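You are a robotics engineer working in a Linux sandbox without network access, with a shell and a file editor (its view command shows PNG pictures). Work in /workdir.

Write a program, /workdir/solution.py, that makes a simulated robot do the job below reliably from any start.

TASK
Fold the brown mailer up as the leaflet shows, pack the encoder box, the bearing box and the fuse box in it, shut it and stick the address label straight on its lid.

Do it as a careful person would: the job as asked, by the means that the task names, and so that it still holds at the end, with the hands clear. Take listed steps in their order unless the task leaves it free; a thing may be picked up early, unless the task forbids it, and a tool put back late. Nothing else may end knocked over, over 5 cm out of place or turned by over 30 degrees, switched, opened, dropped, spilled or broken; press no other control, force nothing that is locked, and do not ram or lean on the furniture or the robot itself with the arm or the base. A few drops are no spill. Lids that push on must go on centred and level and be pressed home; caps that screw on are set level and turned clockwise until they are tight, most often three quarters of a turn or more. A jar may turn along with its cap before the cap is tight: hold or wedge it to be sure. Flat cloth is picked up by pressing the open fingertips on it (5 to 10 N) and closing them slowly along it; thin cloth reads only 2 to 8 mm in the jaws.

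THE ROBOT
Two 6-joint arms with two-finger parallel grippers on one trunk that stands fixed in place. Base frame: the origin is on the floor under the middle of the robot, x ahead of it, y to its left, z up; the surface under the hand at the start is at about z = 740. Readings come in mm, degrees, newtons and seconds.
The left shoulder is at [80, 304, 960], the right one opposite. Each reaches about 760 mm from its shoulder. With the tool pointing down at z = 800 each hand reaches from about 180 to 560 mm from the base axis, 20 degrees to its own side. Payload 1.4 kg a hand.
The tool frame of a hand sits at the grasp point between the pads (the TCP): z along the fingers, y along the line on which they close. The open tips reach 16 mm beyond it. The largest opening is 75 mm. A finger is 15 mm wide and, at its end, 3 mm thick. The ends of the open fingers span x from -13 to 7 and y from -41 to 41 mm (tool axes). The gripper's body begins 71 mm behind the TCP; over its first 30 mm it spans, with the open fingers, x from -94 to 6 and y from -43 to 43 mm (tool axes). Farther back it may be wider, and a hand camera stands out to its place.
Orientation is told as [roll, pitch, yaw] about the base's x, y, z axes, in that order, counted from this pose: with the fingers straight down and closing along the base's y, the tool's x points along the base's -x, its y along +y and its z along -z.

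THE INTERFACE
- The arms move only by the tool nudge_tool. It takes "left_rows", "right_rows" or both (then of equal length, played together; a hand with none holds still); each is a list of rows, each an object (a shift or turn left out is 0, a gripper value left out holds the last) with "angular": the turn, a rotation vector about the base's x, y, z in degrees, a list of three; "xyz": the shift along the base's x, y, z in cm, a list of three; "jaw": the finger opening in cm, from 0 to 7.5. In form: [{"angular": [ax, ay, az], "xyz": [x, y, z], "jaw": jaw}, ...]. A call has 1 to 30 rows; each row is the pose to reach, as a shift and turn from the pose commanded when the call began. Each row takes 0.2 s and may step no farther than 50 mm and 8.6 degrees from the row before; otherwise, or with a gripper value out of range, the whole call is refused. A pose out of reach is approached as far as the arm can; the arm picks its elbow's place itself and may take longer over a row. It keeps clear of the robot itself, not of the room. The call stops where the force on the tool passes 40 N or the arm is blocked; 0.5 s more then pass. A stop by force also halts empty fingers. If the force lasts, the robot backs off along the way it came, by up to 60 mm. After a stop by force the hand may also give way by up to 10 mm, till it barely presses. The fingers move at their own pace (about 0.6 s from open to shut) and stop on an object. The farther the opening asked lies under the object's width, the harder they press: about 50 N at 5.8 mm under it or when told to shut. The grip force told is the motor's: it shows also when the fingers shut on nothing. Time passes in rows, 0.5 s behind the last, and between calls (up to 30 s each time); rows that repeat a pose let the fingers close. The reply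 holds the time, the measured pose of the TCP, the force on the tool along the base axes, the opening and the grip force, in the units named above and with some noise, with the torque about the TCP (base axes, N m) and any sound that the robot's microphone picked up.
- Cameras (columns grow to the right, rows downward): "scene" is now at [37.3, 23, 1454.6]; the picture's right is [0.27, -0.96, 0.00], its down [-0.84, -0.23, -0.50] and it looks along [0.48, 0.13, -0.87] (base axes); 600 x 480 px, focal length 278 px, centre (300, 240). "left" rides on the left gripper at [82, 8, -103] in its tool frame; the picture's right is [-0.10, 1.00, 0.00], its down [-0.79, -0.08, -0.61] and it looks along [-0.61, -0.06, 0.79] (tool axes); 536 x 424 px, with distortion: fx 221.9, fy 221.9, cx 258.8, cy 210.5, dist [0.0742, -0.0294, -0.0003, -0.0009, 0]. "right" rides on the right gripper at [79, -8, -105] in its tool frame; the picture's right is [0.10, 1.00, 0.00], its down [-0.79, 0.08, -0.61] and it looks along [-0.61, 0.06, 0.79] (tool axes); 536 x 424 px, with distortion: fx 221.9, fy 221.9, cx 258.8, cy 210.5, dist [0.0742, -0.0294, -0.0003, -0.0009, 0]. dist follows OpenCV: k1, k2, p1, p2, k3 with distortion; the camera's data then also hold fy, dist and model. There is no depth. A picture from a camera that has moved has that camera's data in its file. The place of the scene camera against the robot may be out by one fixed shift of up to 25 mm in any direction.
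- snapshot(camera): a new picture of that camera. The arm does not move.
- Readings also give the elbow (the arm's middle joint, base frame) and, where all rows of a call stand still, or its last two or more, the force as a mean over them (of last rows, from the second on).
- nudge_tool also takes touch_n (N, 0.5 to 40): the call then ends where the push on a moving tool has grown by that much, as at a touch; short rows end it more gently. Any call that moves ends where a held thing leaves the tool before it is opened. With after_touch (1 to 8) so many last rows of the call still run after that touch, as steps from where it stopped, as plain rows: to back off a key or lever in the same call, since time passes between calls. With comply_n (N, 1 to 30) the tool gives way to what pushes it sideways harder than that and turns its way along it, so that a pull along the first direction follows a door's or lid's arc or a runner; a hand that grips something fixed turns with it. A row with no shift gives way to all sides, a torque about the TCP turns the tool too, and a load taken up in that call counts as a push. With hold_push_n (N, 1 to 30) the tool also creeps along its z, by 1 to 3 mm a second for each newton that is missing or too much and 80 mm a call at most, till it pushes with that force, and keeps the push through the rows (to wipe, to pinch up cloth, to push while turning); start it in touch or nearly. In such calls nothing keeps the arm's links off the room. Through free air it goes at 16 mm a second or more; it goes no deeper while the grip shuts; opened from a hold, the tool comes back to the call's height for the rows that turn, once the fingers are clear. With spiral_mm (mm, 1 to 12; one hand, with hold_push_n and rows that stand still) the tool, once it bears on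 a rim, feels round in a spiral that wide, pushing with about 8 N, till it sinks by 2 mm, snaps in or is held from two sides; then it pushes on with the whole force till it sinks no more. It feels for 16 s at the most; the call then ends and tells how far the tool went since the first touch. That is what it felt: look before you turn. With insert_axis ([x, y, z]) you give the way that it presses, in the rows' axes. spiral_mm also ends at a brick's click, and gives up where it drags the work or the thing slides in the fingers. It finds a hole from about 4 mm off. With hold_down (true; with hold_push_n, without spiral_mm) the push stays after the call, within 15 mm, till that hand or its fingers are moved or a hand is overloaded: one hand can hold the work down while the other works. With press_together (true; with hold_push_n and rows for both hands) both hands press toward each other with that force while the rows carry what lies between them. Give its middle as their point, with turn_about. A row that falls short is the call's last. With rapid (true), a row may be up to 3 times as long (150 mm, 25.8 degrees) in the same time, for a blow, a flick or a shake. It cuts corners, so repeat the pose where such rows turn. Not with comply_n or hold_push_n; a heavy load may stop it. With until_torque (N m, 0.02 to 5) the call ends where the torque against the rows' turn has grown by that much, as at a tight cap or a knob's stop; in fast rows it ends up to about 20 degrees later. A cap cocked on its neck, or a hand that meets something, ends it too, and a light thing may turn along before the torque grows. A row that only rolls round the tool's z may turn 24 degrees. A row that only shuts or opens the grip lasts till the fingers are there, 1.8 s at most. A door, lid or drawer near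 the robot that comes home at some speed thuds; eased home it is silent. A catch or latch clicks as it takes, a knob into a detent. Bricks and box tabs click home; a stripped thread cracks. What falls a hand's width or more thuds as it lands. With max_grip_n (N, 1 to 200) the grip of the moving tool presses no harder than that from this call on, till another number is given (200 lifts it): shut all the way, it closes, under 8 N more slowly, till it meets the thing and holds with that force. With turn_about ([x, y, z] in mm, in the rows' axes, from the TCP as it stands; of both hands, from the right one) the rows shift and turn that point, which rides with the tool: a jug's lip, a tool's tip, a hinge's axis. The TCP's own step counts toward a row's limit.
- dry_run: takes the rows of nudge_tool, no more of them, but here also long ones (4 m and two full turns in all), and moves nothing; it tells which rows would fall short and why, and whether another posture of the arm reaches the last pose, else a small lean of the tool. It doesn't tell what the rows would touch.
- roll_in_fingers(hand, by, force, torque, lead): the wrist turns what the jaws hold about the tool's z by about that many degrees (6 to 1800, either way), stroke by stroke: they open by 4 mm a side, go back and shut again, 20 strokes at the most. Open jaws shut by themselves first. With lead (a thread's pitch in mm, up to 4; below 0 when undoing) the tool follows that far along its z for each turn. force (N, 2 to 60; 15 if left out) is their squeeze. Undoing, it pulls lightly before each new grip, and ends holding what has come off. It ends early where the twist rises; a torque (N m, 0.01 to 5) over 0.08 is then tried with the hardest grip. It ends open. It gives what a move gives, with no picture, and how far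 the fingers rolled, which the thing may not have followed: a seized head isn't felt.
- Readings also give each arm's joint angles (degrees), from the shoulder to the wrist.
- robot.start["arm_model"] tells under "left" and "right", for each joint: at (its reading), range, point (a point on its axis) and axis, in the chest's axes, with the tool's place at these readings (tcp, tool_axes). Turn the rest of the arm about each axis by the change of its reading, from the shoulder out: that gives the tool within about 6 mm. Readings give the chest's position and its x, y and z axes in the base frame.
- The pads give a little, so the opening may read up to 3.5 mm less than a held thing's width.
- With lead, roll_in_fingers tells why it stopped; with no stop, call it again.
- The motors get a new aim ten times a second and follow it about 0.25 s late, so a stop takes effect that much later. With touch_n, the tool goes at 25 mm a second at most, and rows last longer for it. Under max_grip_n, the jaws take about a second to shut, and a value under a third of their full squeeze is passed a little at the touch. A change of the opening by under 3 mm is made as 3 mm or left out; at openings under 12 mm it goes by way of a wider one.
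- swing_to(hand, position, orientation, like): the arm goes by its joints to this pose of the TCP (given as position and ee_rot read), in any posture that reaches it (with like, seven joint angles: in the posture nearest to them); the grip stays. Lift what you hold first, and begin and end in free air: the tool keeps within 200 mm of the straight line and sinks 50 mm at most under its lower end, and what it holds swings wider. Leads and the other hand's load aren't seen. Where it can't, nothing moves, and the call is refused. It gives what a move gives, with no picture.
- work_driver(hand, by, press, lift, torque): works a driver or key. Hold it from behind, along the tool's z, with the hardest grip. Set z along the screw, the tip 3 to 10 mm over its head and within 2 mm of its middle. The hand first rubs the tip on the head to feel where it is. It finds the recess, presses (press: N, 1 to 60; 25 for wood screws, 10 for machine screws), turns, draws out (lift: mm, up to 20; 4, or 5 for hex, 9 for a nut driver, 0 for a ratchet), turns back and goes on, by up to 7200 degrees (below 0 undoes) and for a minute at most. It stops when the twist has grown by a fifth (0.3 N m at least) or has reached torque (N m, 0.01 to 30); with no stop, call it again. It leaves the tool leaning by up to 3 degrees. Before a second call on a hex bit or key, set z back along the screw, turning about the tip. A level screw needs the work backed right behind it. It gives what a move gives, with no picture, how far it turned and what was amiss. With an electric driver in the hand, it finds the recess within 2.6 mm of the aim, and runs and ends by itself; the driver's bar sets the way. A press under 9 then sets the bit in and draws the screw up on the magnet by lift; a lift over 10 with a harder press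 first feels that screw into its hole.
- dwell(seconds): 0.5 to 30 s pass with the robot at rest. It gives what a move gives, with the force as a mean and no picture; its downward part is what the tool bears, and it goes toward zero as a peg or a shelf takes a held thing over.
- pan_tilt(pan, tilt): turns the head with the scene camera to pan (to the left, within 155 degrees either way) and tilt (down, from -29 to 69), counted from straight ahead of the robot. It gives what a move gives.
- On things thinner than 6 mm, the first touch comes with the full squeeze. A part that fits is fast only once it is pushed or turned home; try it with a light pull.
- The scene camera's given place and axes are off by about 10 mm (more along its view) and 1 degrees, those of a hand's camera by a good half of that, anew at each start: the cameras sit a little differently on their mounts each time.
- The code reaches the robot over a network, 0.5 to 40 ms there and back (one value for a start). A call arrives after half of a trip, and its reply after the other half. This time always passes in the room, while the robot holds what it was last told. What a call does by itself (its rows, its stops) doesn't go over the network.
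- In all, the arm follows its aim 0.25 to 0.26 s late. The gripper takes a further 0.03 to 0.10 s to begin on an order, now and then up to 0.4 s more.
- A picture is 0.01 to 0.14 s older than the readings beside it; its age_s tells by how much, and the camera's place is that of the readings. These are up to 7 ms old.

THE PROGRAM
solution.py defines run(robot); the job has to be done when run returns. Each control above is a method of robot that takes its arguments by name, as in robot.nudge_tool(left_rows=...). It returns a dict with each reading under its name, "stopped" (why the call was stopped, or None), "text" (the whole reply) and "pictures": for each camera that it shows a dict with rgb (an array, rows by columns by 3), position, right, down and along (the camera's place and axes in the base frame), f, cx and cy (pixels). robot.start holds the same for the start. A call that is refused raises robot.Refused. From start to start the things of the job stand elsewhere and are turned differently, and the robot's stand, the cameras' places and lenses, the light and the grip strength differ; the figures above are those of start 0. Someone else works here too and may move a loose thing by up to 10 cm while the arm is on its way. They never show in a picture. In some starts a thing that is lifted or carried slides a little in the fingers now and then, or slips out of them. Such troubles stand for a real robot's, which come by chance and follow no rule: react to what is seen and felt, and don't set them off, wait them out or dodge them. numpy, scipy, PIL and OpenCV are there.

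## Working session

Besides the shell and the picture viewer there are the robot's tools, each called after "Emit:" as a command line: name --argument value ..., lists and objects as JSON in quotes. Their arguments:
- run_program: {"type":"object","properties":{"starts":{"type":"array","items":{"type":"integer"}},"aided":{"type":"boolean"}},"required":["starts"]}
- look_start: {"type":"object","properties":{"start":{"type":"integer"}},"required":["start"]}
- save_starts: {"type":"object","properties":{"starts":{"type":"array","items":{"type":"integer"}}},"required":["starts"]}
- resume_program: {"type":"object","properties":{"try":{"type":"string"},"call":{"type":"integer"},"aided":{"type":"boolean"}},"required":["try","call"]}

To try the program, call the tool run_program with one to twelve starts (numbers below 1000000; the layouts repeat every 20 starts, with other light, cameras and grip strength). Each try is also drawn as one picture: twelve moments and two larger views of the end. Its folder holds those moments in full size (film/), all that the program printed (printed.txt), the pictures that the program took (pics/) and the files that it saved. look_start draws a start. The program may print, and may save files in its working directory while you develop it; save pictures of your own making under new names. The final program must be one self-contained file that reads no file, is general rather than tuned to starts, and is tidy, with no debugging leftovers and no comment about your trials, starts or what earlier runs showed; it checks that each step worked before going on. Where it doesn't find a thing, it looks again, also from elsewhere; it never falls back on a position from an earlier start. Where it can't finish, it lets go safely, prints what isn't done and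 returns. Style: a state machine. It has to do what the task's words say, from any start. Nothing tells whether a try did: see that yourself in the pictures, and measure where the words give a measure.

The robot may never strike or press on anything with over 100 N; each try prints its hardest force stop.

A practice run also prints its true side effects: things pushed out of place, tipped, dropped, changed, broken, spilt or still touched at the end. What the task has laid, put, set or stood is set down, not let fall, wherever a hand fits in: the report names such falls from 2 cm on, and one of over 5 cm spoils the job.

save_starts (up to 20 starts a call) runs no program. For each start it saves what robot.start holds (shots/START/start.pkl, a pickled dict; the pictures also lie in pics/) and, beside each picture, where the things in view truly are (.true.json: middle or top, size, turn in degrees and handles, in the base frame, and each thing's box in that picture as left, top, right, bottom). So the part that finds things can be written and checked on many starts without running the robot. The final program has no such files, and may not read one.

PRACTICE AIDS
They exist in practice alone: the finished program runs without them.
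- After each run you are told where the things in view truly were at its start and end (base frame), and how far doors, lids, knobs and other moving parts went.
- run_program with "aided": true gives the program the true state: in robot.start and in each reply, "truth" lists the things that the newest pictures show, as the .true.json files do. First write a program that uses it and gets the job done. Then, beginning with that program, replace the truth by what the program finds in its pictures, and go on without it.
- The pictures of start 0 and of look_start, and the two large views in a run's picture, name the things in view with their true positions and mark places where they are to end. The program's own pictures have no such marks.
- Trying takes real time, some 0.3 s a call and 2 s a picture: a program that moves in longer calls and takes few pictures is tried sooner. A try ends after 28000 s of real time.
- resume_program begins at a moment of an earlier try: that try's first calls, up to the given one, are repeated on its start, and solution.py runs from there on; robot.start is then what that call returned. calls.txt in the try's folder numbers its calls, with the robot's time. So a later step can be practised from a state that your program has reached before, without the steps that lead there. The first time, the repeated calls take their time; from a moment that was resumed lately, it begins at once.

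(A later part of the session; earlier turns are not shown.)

```bash
cd /workdir && ls && cat mk.sh p.sh && wc -l src/*.py expbase.py && cat src/a_geom.py src/b_motion.py
```

```text
__pycache__
cal1.pkl
cal1.py
cal2.py
cal3.pkl
cal3.py
cal4.py
cal5.py
cam.py
exp.py
expbase.py
fit0.py
kin.py
lay.py
lib0.py
mk.sh
old
p.sh
pics
runs
shots
solution.py
src
start0
t1.py
t2.py
v
vt.py
#!/bin/bash
cd /workdir; cat src/[a-z]_*.py src/dev.py expbase.py ${1:-exp.py} > solution.py; python3 -m py_compile solution.py
#!/bin/bash
# p.sh [n lines] : printed text of the newest run without the holder's column
d=$(ls -d runs/*|tail -1); sed -E "s/\| ${H:-r} tip[^|]*//" $d/printed.txt | head -${1:-100}
  158 src/a_geom.py
  187 src/b_motion.py
   89 src/c_camera.py
  172 src/d_mailer.py
   44 src/dev.py
  142 src/e_fit.py
  305 expbase.py
 1097 total
import copy

import cv2
import numpy as np
from scipy.optimize import least_squares
from scipy.spatial.transform import Rotation

X, Y, Z = np.eye(3)
SIDES = ("left", "right")


# ------------------------------------------------------------------ geometry

def unit(v):
    v = np.asarray(v, float)
    return v / np.linalg.norm(v, axis=-1, keepdims=True)


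def turn(rotvec):
    """Matrix of a rotation vector in degrees."""
    return cv2.Rodrigues(np.radians(np.asarray(rotvec, float)))[0]


def rotvec(R):
    return Rotation.from_matrix(R).as_rotvec(degrees=True)


def wrap(deg, period=360.0):
    return (deg + period / 2) % period - period / 2


def cosd(deg):
    return np.cos(np.radians(deg))


def sind(deg):
    return np.sin(np.radians(deg))


class Pose:
    """A rigid frame: origin p (mm) and axes R (columns)."""

    def __init__(self, p=(0, 0, 0), R=np.eye(3)):
        self.p = np.array(p, float)
        self.R = np.array(R, float)

    def __mul__(self, other):
        return Pose(self.p + self.R @ other.p, self.R @ other.R)

    def __call__(self, points):
        return np.asarray(points, float) @ self.R.T + self.p

    def inv(self):
        return Pose(-self.R.T @ self.p, self.R.T)

    def shifted(self, shift):
        return Pose(self.p + shift, self.R)

    def nudged(self, six):
        return Pose(self.p + six[:3], turn(six[3:6]) @ self.R)

    def minus(self, other):
        return np.r_[self.p - other.p, rotvec(self.R @ other.R.T)]

    def toward(self, other, share):
        return self.nudged(other.minus(self) * share)

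    @property
    def yaw(self):
        return np.degrees(np.arctan2(self.R[1, 0], self.R[0, 0]))


def flat_pose(x, y, z, yaw):
    return Pose((x, y, z), turn(Z * yaw))


FINGERS_DOWN = np.diag([-1.0, 1.0, -1.0])


def from_rpy(rpy):
    return Rotation.from_euler("xyz", rpy, degrees=True).as_matrix() @ FINGERS_DOWN


def tool_axes(along, camera_side):
    """Tool axes with the fingers along one direction and the camera toward another."""
    z = unit(along)
    y = unit(np.cross(z, camera_side))
    return np.column_stack([np.cross(y, z), y, z])


# ---------------------------------------------------------------- kinematics

JOINT_MIN = np.array([-148, -88, 15, -88, 2, -118.0])
JOINT_MAX = np.array([173, 118, 175, 88, 178, 118.0])
UPPER_ARM, FOREARM, WRIST = 264.0, np.array([245.0, 0, 60]), 74.0
WRIST_TO_TCP = np.array([44.0, 0, 166.3])
TOOL_AT_ZERO = np.array([[0, 0, 1], [0, 1, 0], [-1, 0, 0.0]])


class Linkage:
    """One arm's kinematics; joint angles in degrees as the robot reads them."""

    def __init__(self, side):
        self.sign = 1 if side == "right" else -1
        self.root = np.array([60.0, -300.0 * self.sign, 960.0])

    def chain(self, q):
        """The tool's pose, and a point and the axis of each joint."""
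        s = self.sign
        R1 = turn(Z * s * q[0])
        R2 = R1 @ turn(Y * q[1])
        R3 = R2 @ turn(Y * (q[2] - 90))
        R4 = R3 @ turn(Y * q[3])
        R5 = R4 @ turn(Z * s * (90 - q[4]))
        R = R5 @ turn(X * s * q[5]) @ TOOL_AT_ZERO
        shoulder = self.root + 20 * R1[:, 0]
        elbow = shoulder + UPPER_ARM * R2[:, 2]
        bend = elbow + R3 @ FOREARM
        wrist = bend + WRIST * R4[:, 0]
        points = np.array([self.root, shoulder, elbow, bend, wrist, wrist])
        axes = np.array([s * Z, R1[:, 1], R1[:, 1], R1[:, 1], -s * R4[:, 2], s * R5[:, 0]])
        return Pose(wrist + R @ WRIST_TO_TCP, R), points, axes

    def forward(self, q):
        return self.chain(q)[0]

    def inverse(self, pose):
        """Joint angles for a pose; beyond reach the elbow's angle comes out under its limit."""
        d = pose.p - pose.R @ WRIST_TO_TCP - self.root
        azimuth = np.degrees(np.arctan2(d[1], d[0]))
        R = turn(-Z * azimuth) @ pose.R
        swing = np.degrees(np.arcsin(np.clip(R[1, 2], -1, 1)))
        pitch = wrap(np.degrees(np.arctan2(-R[2, 2], R[0, 2])) - 90) + 90
        out = np.hypot(d[0], d[1]) - 20 - WRIST * cosd(pitch)
        up = d[2] + WRIST * sind(pitch)
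        fore = np.linalg.norm(FOREARM)
        c = (out ** 2 + up ** 2 - UPPER_ARM ** 2 - fore ** 2) / (2 * UPPER_ARM * fore)
        bend = np.arccos(np.clip(c, -1, 1))
        q2 = np.degrees(np.arctan2(out, up) - np.arctan2(fore * np.sin(bend), UPPER_ARM + fore * np.cos(bend)))
        q3 = np.degrees(bend + np.arctan2(FOREARM[2], FOREARM[0]))
        M = (turn(Y * pitch) @ turn(Z * swing)).T @ R
        roll = np.degrees(np.arctan2(M[1, 0], -M[2, 0]))
        s = self.sign
        return np.array([s * azimuth, q2, q3 - 100 * max(c - 1, 0), pitch - q2 - q3 + 90, 90 - s * swing, s * roll])

    def jacobian(self, q):
        """Metres of the TCP per radian of each joint."""
        pose, points, axes = self.chain(q)
        return np.cross(axes, (pose.p - points) / 1000).T


def hand_parts(width):
    """The hand as convex clouds of points in its tool's axes: two fingers, body, wrist and camera."""
    block = lambda xs, ys, zs: np.array([(x, y, z) for x in xs for y in ys for z in zs], float)
    finger = np.vstack([block((-9, 7), (0, 3), (16,)), block((-32, 7), (0, 6), (-14,)), block((-75, 7), (0, 25), (-53, -70))])
    return [(finger + Y * width / 2) * [1, s, 1] for s in (-1, 1)] + [
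        block((-94, -44, 8), (-55, 0, 55), (-60, -101)), block((-80, -8), (-36, 36), (-101, -200)),
        block((60, 110), (-30, 30), (-90, -135))]

# -------------------------------------------------------------------- motion

PLAY = np.array([0.42, 0.6, 0.95, 1.27, 1.03, 0.82])     # degrees by which friction holds each joint back
PLAY_PER_LOAD = np.array([0.0, 0.1, 0.0, 0.0, 0.0, 0.0])
DROOP = np.array([0.0, -0.25, -0.08, 0.0, 0.0, 0.0])
STIFFNESS = np.array([80.0, 80, 80, 10, 10, 10])         # N m per radian
BACKLASH = np.array([0.18, 0.01, 0.0, 0.02, 0.06, 0.03])
FLEX = 0.07                                              # the links' give, as a share of the motors'
SAG = np.array([0.0, 0.06, 0.03, 0.35, 0.5, 0.1])        # degrees per N m of the arm's own weight
MASSES = np.array([1.5, 1.0, 0.45, 0.4, 0.75])
ROW_MM, ROW_DEG, MAX_ROWS = 48.0, 8.3, 30

# What calibration finds for each arm: joint offsets, the shift and turn of its root, those of its camera.
USUAL_ERRORS = np.r_[np.zeros(10), -0.93, np.zeros(7)]
ERROR_SPREAD = np.r_[1, 0.4, 0.4, 4, 2, 4, 15, 8, 8, 0.25, 0.25, 0.25, 5, 5, 5, 0.5, 0.5, 0.5]


class Step:
    """One row of a hand's path: true pose, opening (mm) and the force (N) to press with."""

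    def __init__(self, pose, jaw=None, push=None):
        self.pose, self.jaw, self.push = pose, jaw, np.zeros(3) if push is None else push


class Arm:
    def __init__(self, side, reading):
        self.side = side
        self.link = Linkage(side)
        self.errors = USUAL_ERRORS.copy()
        self.read(reading)
        self.command = self.link.forward(self.q)
        self.mount = self.command.inv() * View(reading["pictures"][side]).pose
        self.cast = None
        self.heading = np.zeros(6)
        self.goal = self.pose
        self.jaw = self.width

    def read(self, reading):
        get = lambda name: reading[f"{self.side}_{name}"]
        self.q = self.link.inverse(Pose(get("position"), from_rpy(get("ee_rot"))))
        self.force = np.array(get("ft_force"))
        self.width = get("grip_width")
        self.squeeze = get("gripper_force")

    def weight(self, q):
        """The torque (N m) of the arm's own weight at each joint."""
        pose, points, axes = self.link.chain(q)
        centres = np.vstack([(points[1:5] + points[2:]) / 2, pose([-35, 0, -95])])
        torques = np.cross((centres - points[:, None]) / 1000, -9.81 * Z) @ axes[..., None]
        return np.triu(torques[..., 0], -1) @ MASSES

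    def root(self, errors):
        R = turn(errors[9:12])
        return Pose(self.link.root + errors[6:9] - R @ self.link.root, R)

    def tool(self, joints, errors):
        return self.root(errors) * self.link.forward(joints + errors[:6])

    def camera(self, joints, errors):
        return self.tool(joints, errors) * self.mount.nudged(errors[12:])

    @property
    def joints(self):
        """The joint readings with what the gears and links give way."""
        lead = self.link.inverse(self.command) - self.q
        return self.q + SAG * self.weight(self.q) - BACKLASH * np.clip(lead / PLAY, -1, 1) - FLEX * lead

    @property
    def pose(self):
        return self.tool(self.joints, self.errors)

    def joints_for(self, pose):
        q = self.link.inverse(self.root(self.errors).inv() * pose) - self.errors[:6]
        return q - SAG * self.weight(q)

    def margin(self, pose):
        """Degrees left to the nearest joint limit; below zero the pose is out of reach."""
        q = self.joints_for(pose)
        return min((q - JOINT_MIN).min(), (JOINT_MAX - q).min())

    def solids(self):
        """The hand and the forearm as convex clouds of points."""
        pose, points = self.pose, self.link.chain(self.q)[1]
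        cube = np.array([(x, y, z) for x in (-1, 1) for y in (-1, 1) for z in (-1, 1)]) * 42
        links = [np.vstack([a + cube, b + cube]) for a, b in zip(points[1:4], points[2:5])]
        return [pose(part) for part in hand_parts(self.width)] + links

    def commands(self, steps):
        """Poses to command so that the joints, held back by friction, follow the steps."""
        q, poses = self.q.copy(), []
        for step in steps:
            wanted = self.joints_for(step.pose)
            moving = np.abs(wanted - q) > 0.2
            self.heading = np.where(moving, np.sign(wanted - q), 0.7 * self.heading)
            q = np.where(moving, wanted, q)
            torque = self.link.jacobian(wanted).T @ step.push
            play = PLAY + PLAY_PER_LOAD * np.abs(torque - self.weight(wanted))
            aim = wanted + DROOP + self.heading * BACKLASH + (1 + FLEX) * (self.heading * play + np.degrees(torque / STIFFNESS))
            poses.append(self.link.forward(np.clip(aim, JOINT_MIN + 0.5, JOINT_MAX - 0.5)))
        return poses


def line(start, end, mm=40.0, deg=7.0, jaw=None, push=None):
    """Steps along a straight line."""
    d = end.minus(start)
    n = int(max(1, np.ceil(np.linalg.norm(d[:3]) / mm), np.ceil(np.linalg.norm(d[3:]) / deg)))
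    return [Step(start.nudged(d * (i + 1) / n), jaw, push) for i in range(n)]


class Rig:
    """Both arms, moved by true poses."""

    def __init__(self, robot):
        self.robot = robot
        self.arms = {side: Arm(side, robot.start) for side in SIDES}
        self.left, self.right = self.arms["left"], self.arms["right"]
        self.reply = robot.start

    def take(self, reply):
        self.reply = reply
        for arm in self.arms.values():
            arm.read(reply)

    def play(self, paths, settle=0, **options):
        """Runs {arm: steps} together, the shorter path waiting at its end, then rests for some rows."""
        count = max(len(steps) for steps in paths.values()) + settle
        tracks = {}
        for arm, steps in paths.items():
            aims = list(zip(arm.commands(steps), (step.jaw for step in steps)))
            tracks[arm] = [(arm.command, None)] + aims + aims[-1:] * (count - len(steps))
            arm.goal = steps[-1].pose
        rows = []
        for i in range(count):
            gaps = [track[i + 1][0].minus(track[i][0]) for track in tracks.values()]
            parts = int(max(max(np.linalg.norm(g[:3]) / ROW_MM, np.linalg.norm(g[3:]) / ROW_DEG) for g in gaps)) + 1
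            for k in range(1, parts + 1):
                rows.append({arm: (track[i][0].toward(track[i + 1][0], k / parts), track[i + 1][1])
                             for arm, track in tracks.items()})
        for first in range(0, len(rows), MAX_ROWS):
            if not self.send(rows[first:first + MAX_ROWS], options):
                return False
        return True

    def send(self, rows, options):
        arguments = dict(options)
        for arm in rows[0]:
            sent = arguments[f"{arm.side}_rows"] = []
            for row in rows:
                pose, jaw = row[arm]
                d = pose.minus(arm.command)
                sent.append({"xyz": (d[:3] / 10).tolist(), "angular": d[3:].tolist()})
                if jaw is not None:
                    sent[-1]["jaw"] = jaw / 10
                    arm.jaw = jaw
        self.take(self.robot.nudge_tool(**arguments))
        whole = not self.reply["stopped"] and "short" not in self.reply["text"]
        for arm in rows[0]:
            arm.command = rows[-1][arm][0] if whole else arm.link.forward(arm.q)
            if not whole:
                arm.goal = arm.pose
        if not whole:
            print("call cut short:", self.reply["stopped"], [t for t in self.reply["text"].split("\n") if "short" in t])
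        return whole

    def resync(self, arm):
        """After a stop the robot sets its own command: finds it again by rocking the joints in free air."""
        middle, misses = arm.link.inverse(arm.command), []
        for sway in (-2.5, 2.5):
            aim = middle + sway * np.array([0.5, -0.8, 1, -1, 1, 1])
            halfway = arm.command.toward(arm.link.forward(aim), 0.5)
            self.send([{arm: (pose, None)} for pose in [halfway] + [arm.link.forward(aim)] * 3], {})
            misses.append(arm.q + DROOP - aim)
        arm.command = arm.link.forward(aim + np.mean(misses, 0))
        arm.goal = arm.pose

    def go(self, arm, pose, settle=0, **how):
        return self.play({arm: line(arm.goal, pose, **how)}, settle)

    def look(self, arm):
        """A picture from a hand's camera, placed by the calibration, with the arms masked out."""
        view = View(self.robot.snapshot(camera=arm.side)["pictures"][arm.side], arm.cast)
        view.pose, view.joints = arm.camera(arm.joints, arm.errors), arm.joints
        for other in self.arms.values():
            for solid in other.solids()[:3 if other is arm else None]:
                view.hide(solid, 5)
        return view
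```

```bash
cd /workdir && cat src/c_camera.py src/d_mailer.py src/dev.py
```

```text
# ------------------------------------------------------------------- cameras

CARD_WARMTH = 0.28      # by how much log(red / blue) of the card exceeds the table's


def colour_cast(warmth, light):
    """The table's warmth in a picture that shows both the table and the card."""
    counts = np.histogram(warmth[light > np.percentile(light, 55)], np.arange(-0.3, 0.9, 0.01))[0]
    counts = np.convolve(counts, [1, 2, 3, 2, 1], "same").astype(float)
    shift = round(CARD_WARMTH * 100)
    return (counts[:-shift] * counts[shift:]).argmax() * 0.01 - 0.295


class View:
    """A picture with its lens and the pose of its camera."""

    def __init__(self, picture, cast=None):
        self.rgb = np.asarray(picture["rgb"])
        u, _, v = np.linalg.svd(np.column_stack([picture["right"], picture["down"], picture["along"]]))
        self.pose = Pose(picture["position"], u @ v)
        self.f = np.array([picture["f"], picture.get("fy", picture["f"])], float)
        self.c = np.array([picture["cx"], picture["cy"]], float)
        self.dist = np.array(picture.get("dist", np.zeros(5)), float)
        self.soft = cv2.GaussianBlur(self.rgb.astype(np.float32), (0, 0), 0.8) + 1
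        self.light = self.soft.mean(-1)
        self.warmth = np.log(self.soft[..., 0] / self.soft[..., 2])
        self.cast = float(colour_cast(self.warmth, self.light) if cast is None else cast)
        self.tint = (self.warmth - self.cast) / CARD_WARMTH         # 0 on the table, 1 on the card
        self.brown = self.soft[..., 0] - self.soft[..., 2] * float(np.exp(self.cast))
        self.shade = self.light / np.percentile(self.light, 85)
        self.open = np.ones_like(self.light)
        self.doubt = np.array([1.2] * 3 + [0.2] * 3)                # of the camera's pose: mm and degrees

    def hide(self, cloud, margin):
        """Marks the part of the picture that a convex thing covers."""
        ahead = (cloud - self.pose.p) @ self.pose.R[:, 2] > 5
        if ahead.sum() >= 3:
            hull = cv2.convexHull(np.clip(self.project(cloud[ahead]), -3000, 3000).astype(np.int32))
            cv2.fillConvexPoly(self.open, hull, 0)
            cv2.polylines(self.open, [hull], True, 0, 2 * margin)

    def card(self):
        """At half size: 1 where the picture shows card, -1 where it shows something else, 0 where it cannot tell."""
        vote = np.clip(3 * self.tint - 1.5, -1, 1) * np.clip(self.shade * 6 - 0.8, 0, 1) * self.open
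        vote[self.tint > 3.2] = 0
        return vote[::2, ::2]

    def at(self, pose):
        other = copy.copy(self)
        other.pose = pose
        return other

    def project(self, points):
        local = (np.asarray(points, float) - self.pose.p) @ self.pose.R
        depth = np.maximum(local[..., 2], 1.0)
        x, y = local[..., 0] / depth, local[..., 1] / depth
        r2 = np.minimum(x * x + y * y, 2.6)
        k1, k2, p1, p2, k3 = self.dist
        gain = 1 + r2 * (k1 + r2 * (k2 + r2 * k3))
        return np.stack([x * gain + 2 * p1 * x * y + p2 * (r2 + 2 * x * x),
                         y * gain + p1 * (r2 + 2 * y * y) + 2 * p2 * x * y], -1) * self.f + self.c

    def rays(self, pixels):
        pixels = np.asarray(pixels, float)
        lens = np.array([[self.f[0], 0, self.c[0]], [0, self.f[1], self.c[1]], [0, 0, 1]])
        flat = cv2.undistortPointsIter(pixels.reshape(-1, 1, 2), lens, self.dist, None, None, (3, 30, 1e-6))
        flat = flat.reshape(pixels.shape)
        return np.concatenate([flat, np.ones_like(flat[..., :1])], -1) @ self.pose.R.T

    def on_level(self, pixels, z):
        rays = self.rays(pixels)
        return self.pose.p + rays * (z - self.pose.p[2]) / rays[..., 2:]

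    def inside(self, pixels, border=3):
        height, width = self.light.shape
        return ((pixels >= border) & (pixels < [width - border, height - border])).all(-1)

    def sees(self, points, pixels):
        local = (points - self.pose.p) @ self.pose.R
        return self.inside(pixels) & (local[..., 2] > 0.55 * np.linalg.norm(local, axis=-1))


def sample(image, pixels, outside=np.nan):
    pixels = np.asarray(pixels, np.float32)
    grid = pixels if pixels.ndim == 3 else pixels[None]
    values = cv2.remap(image, grid[..., 0], grid[..., 1], cv2.INTER_LINEAR, borderValue=(outside,) * 4)
    return values if pixels.ndim == 3 else values[0]



# ---------------------------------------------------------------- the mailer
# Its frame lies in the middle of its floor's upper face: x along its length, y toward the lid.
# Panels are drawn where they lie in the flat blank; -1 names its left side and +1 its right.

TABLE, CARD = 740.0, 3.0
HALF_DEPTH, HALF_LENGTH, WALL = 46.5, 88.2, 73.0
EAR_HINGE, WING_HINGE, INNER_HINGE, INNER_END = 85.0, 77.0, 168.1, 239.5
LID_HINGE, TUCK_HINGE = 119.4, 209.1
EAR = [(85, 49.7), (123, 49.7), (126.7, 53.5), (126.7, 102), (101.5, 116.5), (85, 117.7)]
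WING = [(77, 122), (90, 124), (105, 130), (120, 140), (133, 153), (140.7, 161), (140.7, 180.5), (77, 202.5)]


class Panel:
    def __init__(self, name, parent, hinge, out, outline):
        self.name, self.parent = name, parent
        self.hinge = np.array([*hinge, -CARD / 2])
        self.out = np.array(out, float)
        self.outline = np.array(outline, float)
        if cv2.contourArea(self.outline.astype(np.float32), True) < 0:
            self.outline = self.outline[::-1]


def across(half):
    """An outline that is the same left and right."""
    return half + [(-x, y) for x, y in half[::-1]]


def side_panels(s):
    strip = lambda half: [(s * x, y) for x, y in half] + [(s * x, -y) for x, y in half[::-1]]
    return [
        Panel(("outer", s), "floor", (s * HALF_LENGTH, 0), s * X, strip([(88.2, 48), (161.5, 48)])),
        Panel(("top", s), ("outer", s), (s * 161.2, 0), s * X, strip([(161.2, 44), (168.1, 43.7)])),
        Panel(("inner", s), ("top", s), (s * INNER_HINGE, 0), s * X,
              strip([(168.1, 43.6), (239.4, 41.1), (239.4, 9), (243, 7)])),
        Panel(("ear", s, -1), ("wall", -1), (s * EAR_HINGE, 0), s * X, [(s * x, -y) for x, y in EAR]),
        Panel(("ear", s, 1), ("wall", 1), (s * EAR_HINGE, 0), s * X, [(s * x, y) for x, y in EAR]),
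        Panel(("wing", s), "lid", (s * WING_HINGE, 0), s * X, [(s * x, y) for x, y in WING])]


PANELS = [
    Panel("floor", None, (0, 0), X, across([(88.2, -46.5), (88.2, 46.5)])),
    Panel(("wall", -1), "floor", (0, -HALF_DEPTH), -Y, across([(85, -46.5), (85, -119), (11, -119), (8, -111), (1, -108)])),
    Panel(("wall", 1), "floor", (0, HALF_DEPTH), Y, across([(85, 46.5), (85, 119.4)])),
    Panel("lid", ("wall", 1), (0, LID_HINGE), Y, across([(77.4, 119.4), (77.4, 209.6)])),
    Panel("tuck", "lid", (0, TUCK_HINGE), Y, across([(72, 209.1), (71, 257), (69, 264), (64, 271), (57, 275)])),
] + side_panels(-1) + side_panels(1)
INDEX = {panel.name: i for i, panel in enumerate(PANELS)}


def rim_samples(spacing=4.0, phase=0.5):
    """Points on the panels' borders, the outward direction at each and the panel it belongs to."""
    points, outward, owner = [], [], []
    for i, panel in enumerate(PANELS):
        for a, b in zip(panel.outline, np.roll(panel.outline, -1, 0)):
            n = int(np.linalg.norm(b - a) / spacing) + (phase == 0)
            for k in range(n):
                points.append([*(a + (b - a) * (k + phase) / n), -CARD / 2])
                outward.append(unit([b[1] - a[1], a[0] - b[0], 0]))
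                owner.append(i)
    return np.array(points), np.array(outward), np.array(owner)


def panel_map():
    """For each half millimetre of the flat blank, the panel there, or -1."""
    chart = np.full((1200, 1200), -1, np.int16)
    for i, panel in enumerate(PANELS):
        cv2.fillPoly(chart, [np.round((panel.outline + 300) * 32).astype(np.int32)], i, shift=4)
    return chart


RIM, RIM_OUT, RIM_PANEL = rim_samples()
CORNERS, _, CORNER_PANEL = rim_samples(45.0, 0.0)
PANEL_MAP = panel_map()


class Mailer:
    """Where the mailer lies and how far each of its creases is bent."""

    def __init__(self, place, angles=None):
        self.place = np.array(place, float)
        self.angles = np.zeros(len(PANELS)) if angles is None else np.array(angles, float)
        self.pose = flat_pose(place[0], place[1], TABLE + CARD, place[2])
        self.frames = [self.pose]
        for panel, angle in zip(PANELS[1:], self.angles[1:]):
            R = turn(np.array([panel.out[1], -panel.out[0], 0]) * angle)
            self.frames.append(self.frames[INDEX[panel.parent]] * Pose(panel.hinge - R @ panel.hinge, R))
        self.origins = np.array([frame.p for frame in self.frames])
        self.axes = np.array([frame.R for frame in self.frames])

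    def __getitem__(self, name):
        return self.angles[INDEX[name]]

    def frame(self, name):
        return self.frames[INDEX[name]]

    def bent(self, changes):
        angles = self.angles.copy()
        for name, angle in changes.items():
            angles[INDEX[name]] = angle
        return Mailer(self.place, angles)

    def locate(self, points, owners):
        return self.origins[owners] + np.einsum("nij,nj->ni", self.axes[owners], points)

    def changed(self, change):
        return Mailer(self.place + change[:3], self.angles + change[3:])

    def silhouette(self, view):
        """The pixels that it covers, at half size."""
        mask = np.zeros_like(view.light[::2, ::2], np.uint8)
        pixels = np.round(np.clip(view.project(self.locate(CORNERS, CORNER_PANEL)), -4000, 4000) * 8).astype(np.int32)
        for i in range(len(PANELS)):
            cv2.fillPoly(mask, [pixels[CORNER_PANEL == i]], 1, shift=4)
        return mask > 0

    def covers(self, eye, rays, faces=(0, -CARD)):
        """Which rays from the eye meet the card."""
        start = np.einsum("pij,pi->pj", self.axes, eye - self.origins)[:, None]
        way = rays @ self.axes
        hit = np.zeros(len(rays), bool)
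        for z in faces:
            reach = (z - start[..., 2]) / (way[..., 2] + 1e-9)
            cell = np.clip((start[..., :2] + way[..., :2] * reach[..., None] + 300) * 2 + 0.5, 0, 1199).astype(int)
            hit |= ((PANEL_MAP[cell[..., 1], cell[..., 0]] == np.arange(len(PANELS))[:, None]) & (reach > 0)).any(0)
        return hit


class Contour:
    """The points at which a view should see the card against something else."""

    def __init__(self, view, mailer):
        axes = mailer.axes[RIM_PANEL]
        eye = np.einsum("nij,ni->nj", axes, view.pose.p - mailer.origins[RIM_PANEL]) - RIM
        face = -np.sign(eye[:, 2] * (eye * RIM_OUT).sum(1))
        points = RIM + Z * face[:, None] * CARD / 2
        world = mailer.locate(points, RIM_PANEL)
        pixels = view.project(world)
        tangent = view.project(mailer.locate(points + np.cross(Z, RIM_OUT), RIM_PANEL)) - pixels
        normal = unit(np.c_[-tangent[:, 1], tangent[:, 0]] + 1e-9)
        inward = view.project(mailer.locate(points - 0.2 * RIM_OUT - Z * face[:, None] * 0.2, RIM_PANEL)) - pixels
        normal *= -np.sign((normal * inward).sum(1, keepdims=True))
        keep = np.nonzero(view.sees(world, pixels) & (np.linalg.norm(tangent, axis=1) > 0.12))[0]
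        for gap in (2.0, 5.0):
            if len(keep):
                keep = keep[~mailer.covers(view.pose.p, view.rays(pixels[keep] + gap * normal[keep]))]
        self.index, self.points, self.owners = keep, points[keep], RIM_PANEL[keep]
        self.pixels, self.normal = pixels[keep], normal[keep]
        self.weight = np.minimum(np.linalg.norm(tangent[keep], axis=1), 1) ** 0.5

    def select(self, chosen):
        for name, values in list(vars(self).items()):
            setattr(self, name, values[chosen])
        return self

    def match(self, view, reach):
        """Moves each pixel to the nearby border of the card's colour, and drops those that find none."""
        offsets = np.arange(-reach - 2, reach + 2.01, 0.5)
        strips = self.pixels[:, None] + self.normal[:, None] * offsets[:, None]
        brown, tint, shade, free = (sample(image, strips, 0) for image in (view.brown, view.tint, view.shade, view.open))
        step = brown[:, :-6] - brown[:, 6:]
        strength = np.clip(tint[:, :-8], 0, 1) - np.clip(tint[:, 8:], 0, 1)
        strength[(np.minimum(free[:, 8:], free[:, :-8]) < 1) | (shade[:, 8:] < 0.3)] = 0
        best = (strength * (1 - 0.3 * (offsets[4:-4] / (reach + 1)) ** 2)).argmax(1)
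        step = np.where(np.abs(np.arange(step.shape[1]) - 1 - best[:, None]) <= 4, step, 0)
        weight = np.maximum(step - 0.7 * step.max(1, keepdims=True), 0) + 1e-9
        self.pixels = self.pixels + self.normal * ((weight * offsets[3:-3]).sum(1) / weight.sum(1))[:, None]
        return self.select(strength[np.arange(len(best)), best] > 0.4)

    def misses(self, view, mailer):
        return ((view.project(mailer.locate(self.points, self.owners)) - self.pixels) * self.normal).sum(1)

import pickle, os, glob
np.set_printoptions(precision=1, suppress=True, linewidth=200)
def truth(o): return {t['name'].replace('brown mailer ',''):t for t in o.get('truth',[])}
def mailer_truth(o):
    t=truth(o)['brown mailer']; return flat_pose(t['centre'][0],t['centre'][1],743,t['yaw'])
def strip(o): return {k:v for k,v in o.items() if k not in('pictures',)}
SHORT={'front wall':'F','back wall':'B','lid':'Lid','tuck flap':'T'}
for s_ in SIDES:
    for a_,b_ in (('outer wall','o'),('wall top','t'),('inner wall','i'),('front ear','fe'),('back ear','be'),('lid wing','w')): SHORT[f'{s_} {a_}']=s_[0].upper()+b_
def angles(o):
    t=truth(o); m=t.get('brown mailer')
    return (f"M{[round(x) for x in m['centre']]} {m['yaw']:.0f} t{m['tilt']:.0f} " if m else '')+' '.join(f"{v}={t[k]['now']:.0f}" for k,v in SHORT.items() if k in t and abs(t[k]['now'])>0.6)
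class Counting:
    def __init__(s,robot,n=0): s._r=robot; s.n=n; s.start=robot.start; s.Refused=robot.Refused; s.last=robot.start
    def __getattr__(s,name):
        f=getattr(s._r,name)
        def call(**k):
            s.n+=1; o=f(**k); s.last=o
            for ln in o['text'].split('\n'):
                if any(w in ln.lower() for w in('sound','click','thud','heard')): print('   SOUND',s.n,ln[:150])
            return o
        return call
def save(obj,rig,name):
    r=rig.robot; rig.robot=None; rep=rig.reply; rig.reply=strip(rep)
    dump((r.n,r.last['clock'] if 'clock' in r.last else rep['clock'],rep['left_position'],rep['right_position'],obj),f'ck_{r.n}_{name}.pkl'); rig.robot=r; rig.reply=rep; print(f'== checkpoint {name}: call {r.n} t={rep["clock"]}')
class Pk(pickle.Pickler):
    def persistent_id(s,o): return o.__name__ if isinstance(o,type) and globals().get(o.__name__) is o and o.__module__==Pose.__module__ else None
class Unp(pickle.Unpickler):
    def persistent_load(s,n): return globals()[n]
def dump(o,f):
    with open(f,'wb') as h: Pk(h).dump(o)
def undump(f): return Unp(open(f,'rb')).load()
def restore(robot):
    """the newest checkpoint whose clock and hands match robot.start"""
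    st=robot.start
    if st.get('clock',1)==0: return None
    best=None
    for f in sorted(glob.glob('/workdir/runs/*/ck_*.pkl'),key=os.path.getmtime,reverse=True)[:150]:
        try: n,t,l,r,obj=Unp(open(f,'rb')).load()
        except Exception: continue
        e=np.abs(np.r_[l,r]-np.r_[st['left_position'],st['right_position']]).max()+min(abs(st['clock']-t),5)
        if best is None or e<best[0]-.3: best=e,f,n,obj
    print('restored',best[1],round(best[0],1)); return best[2:]
```

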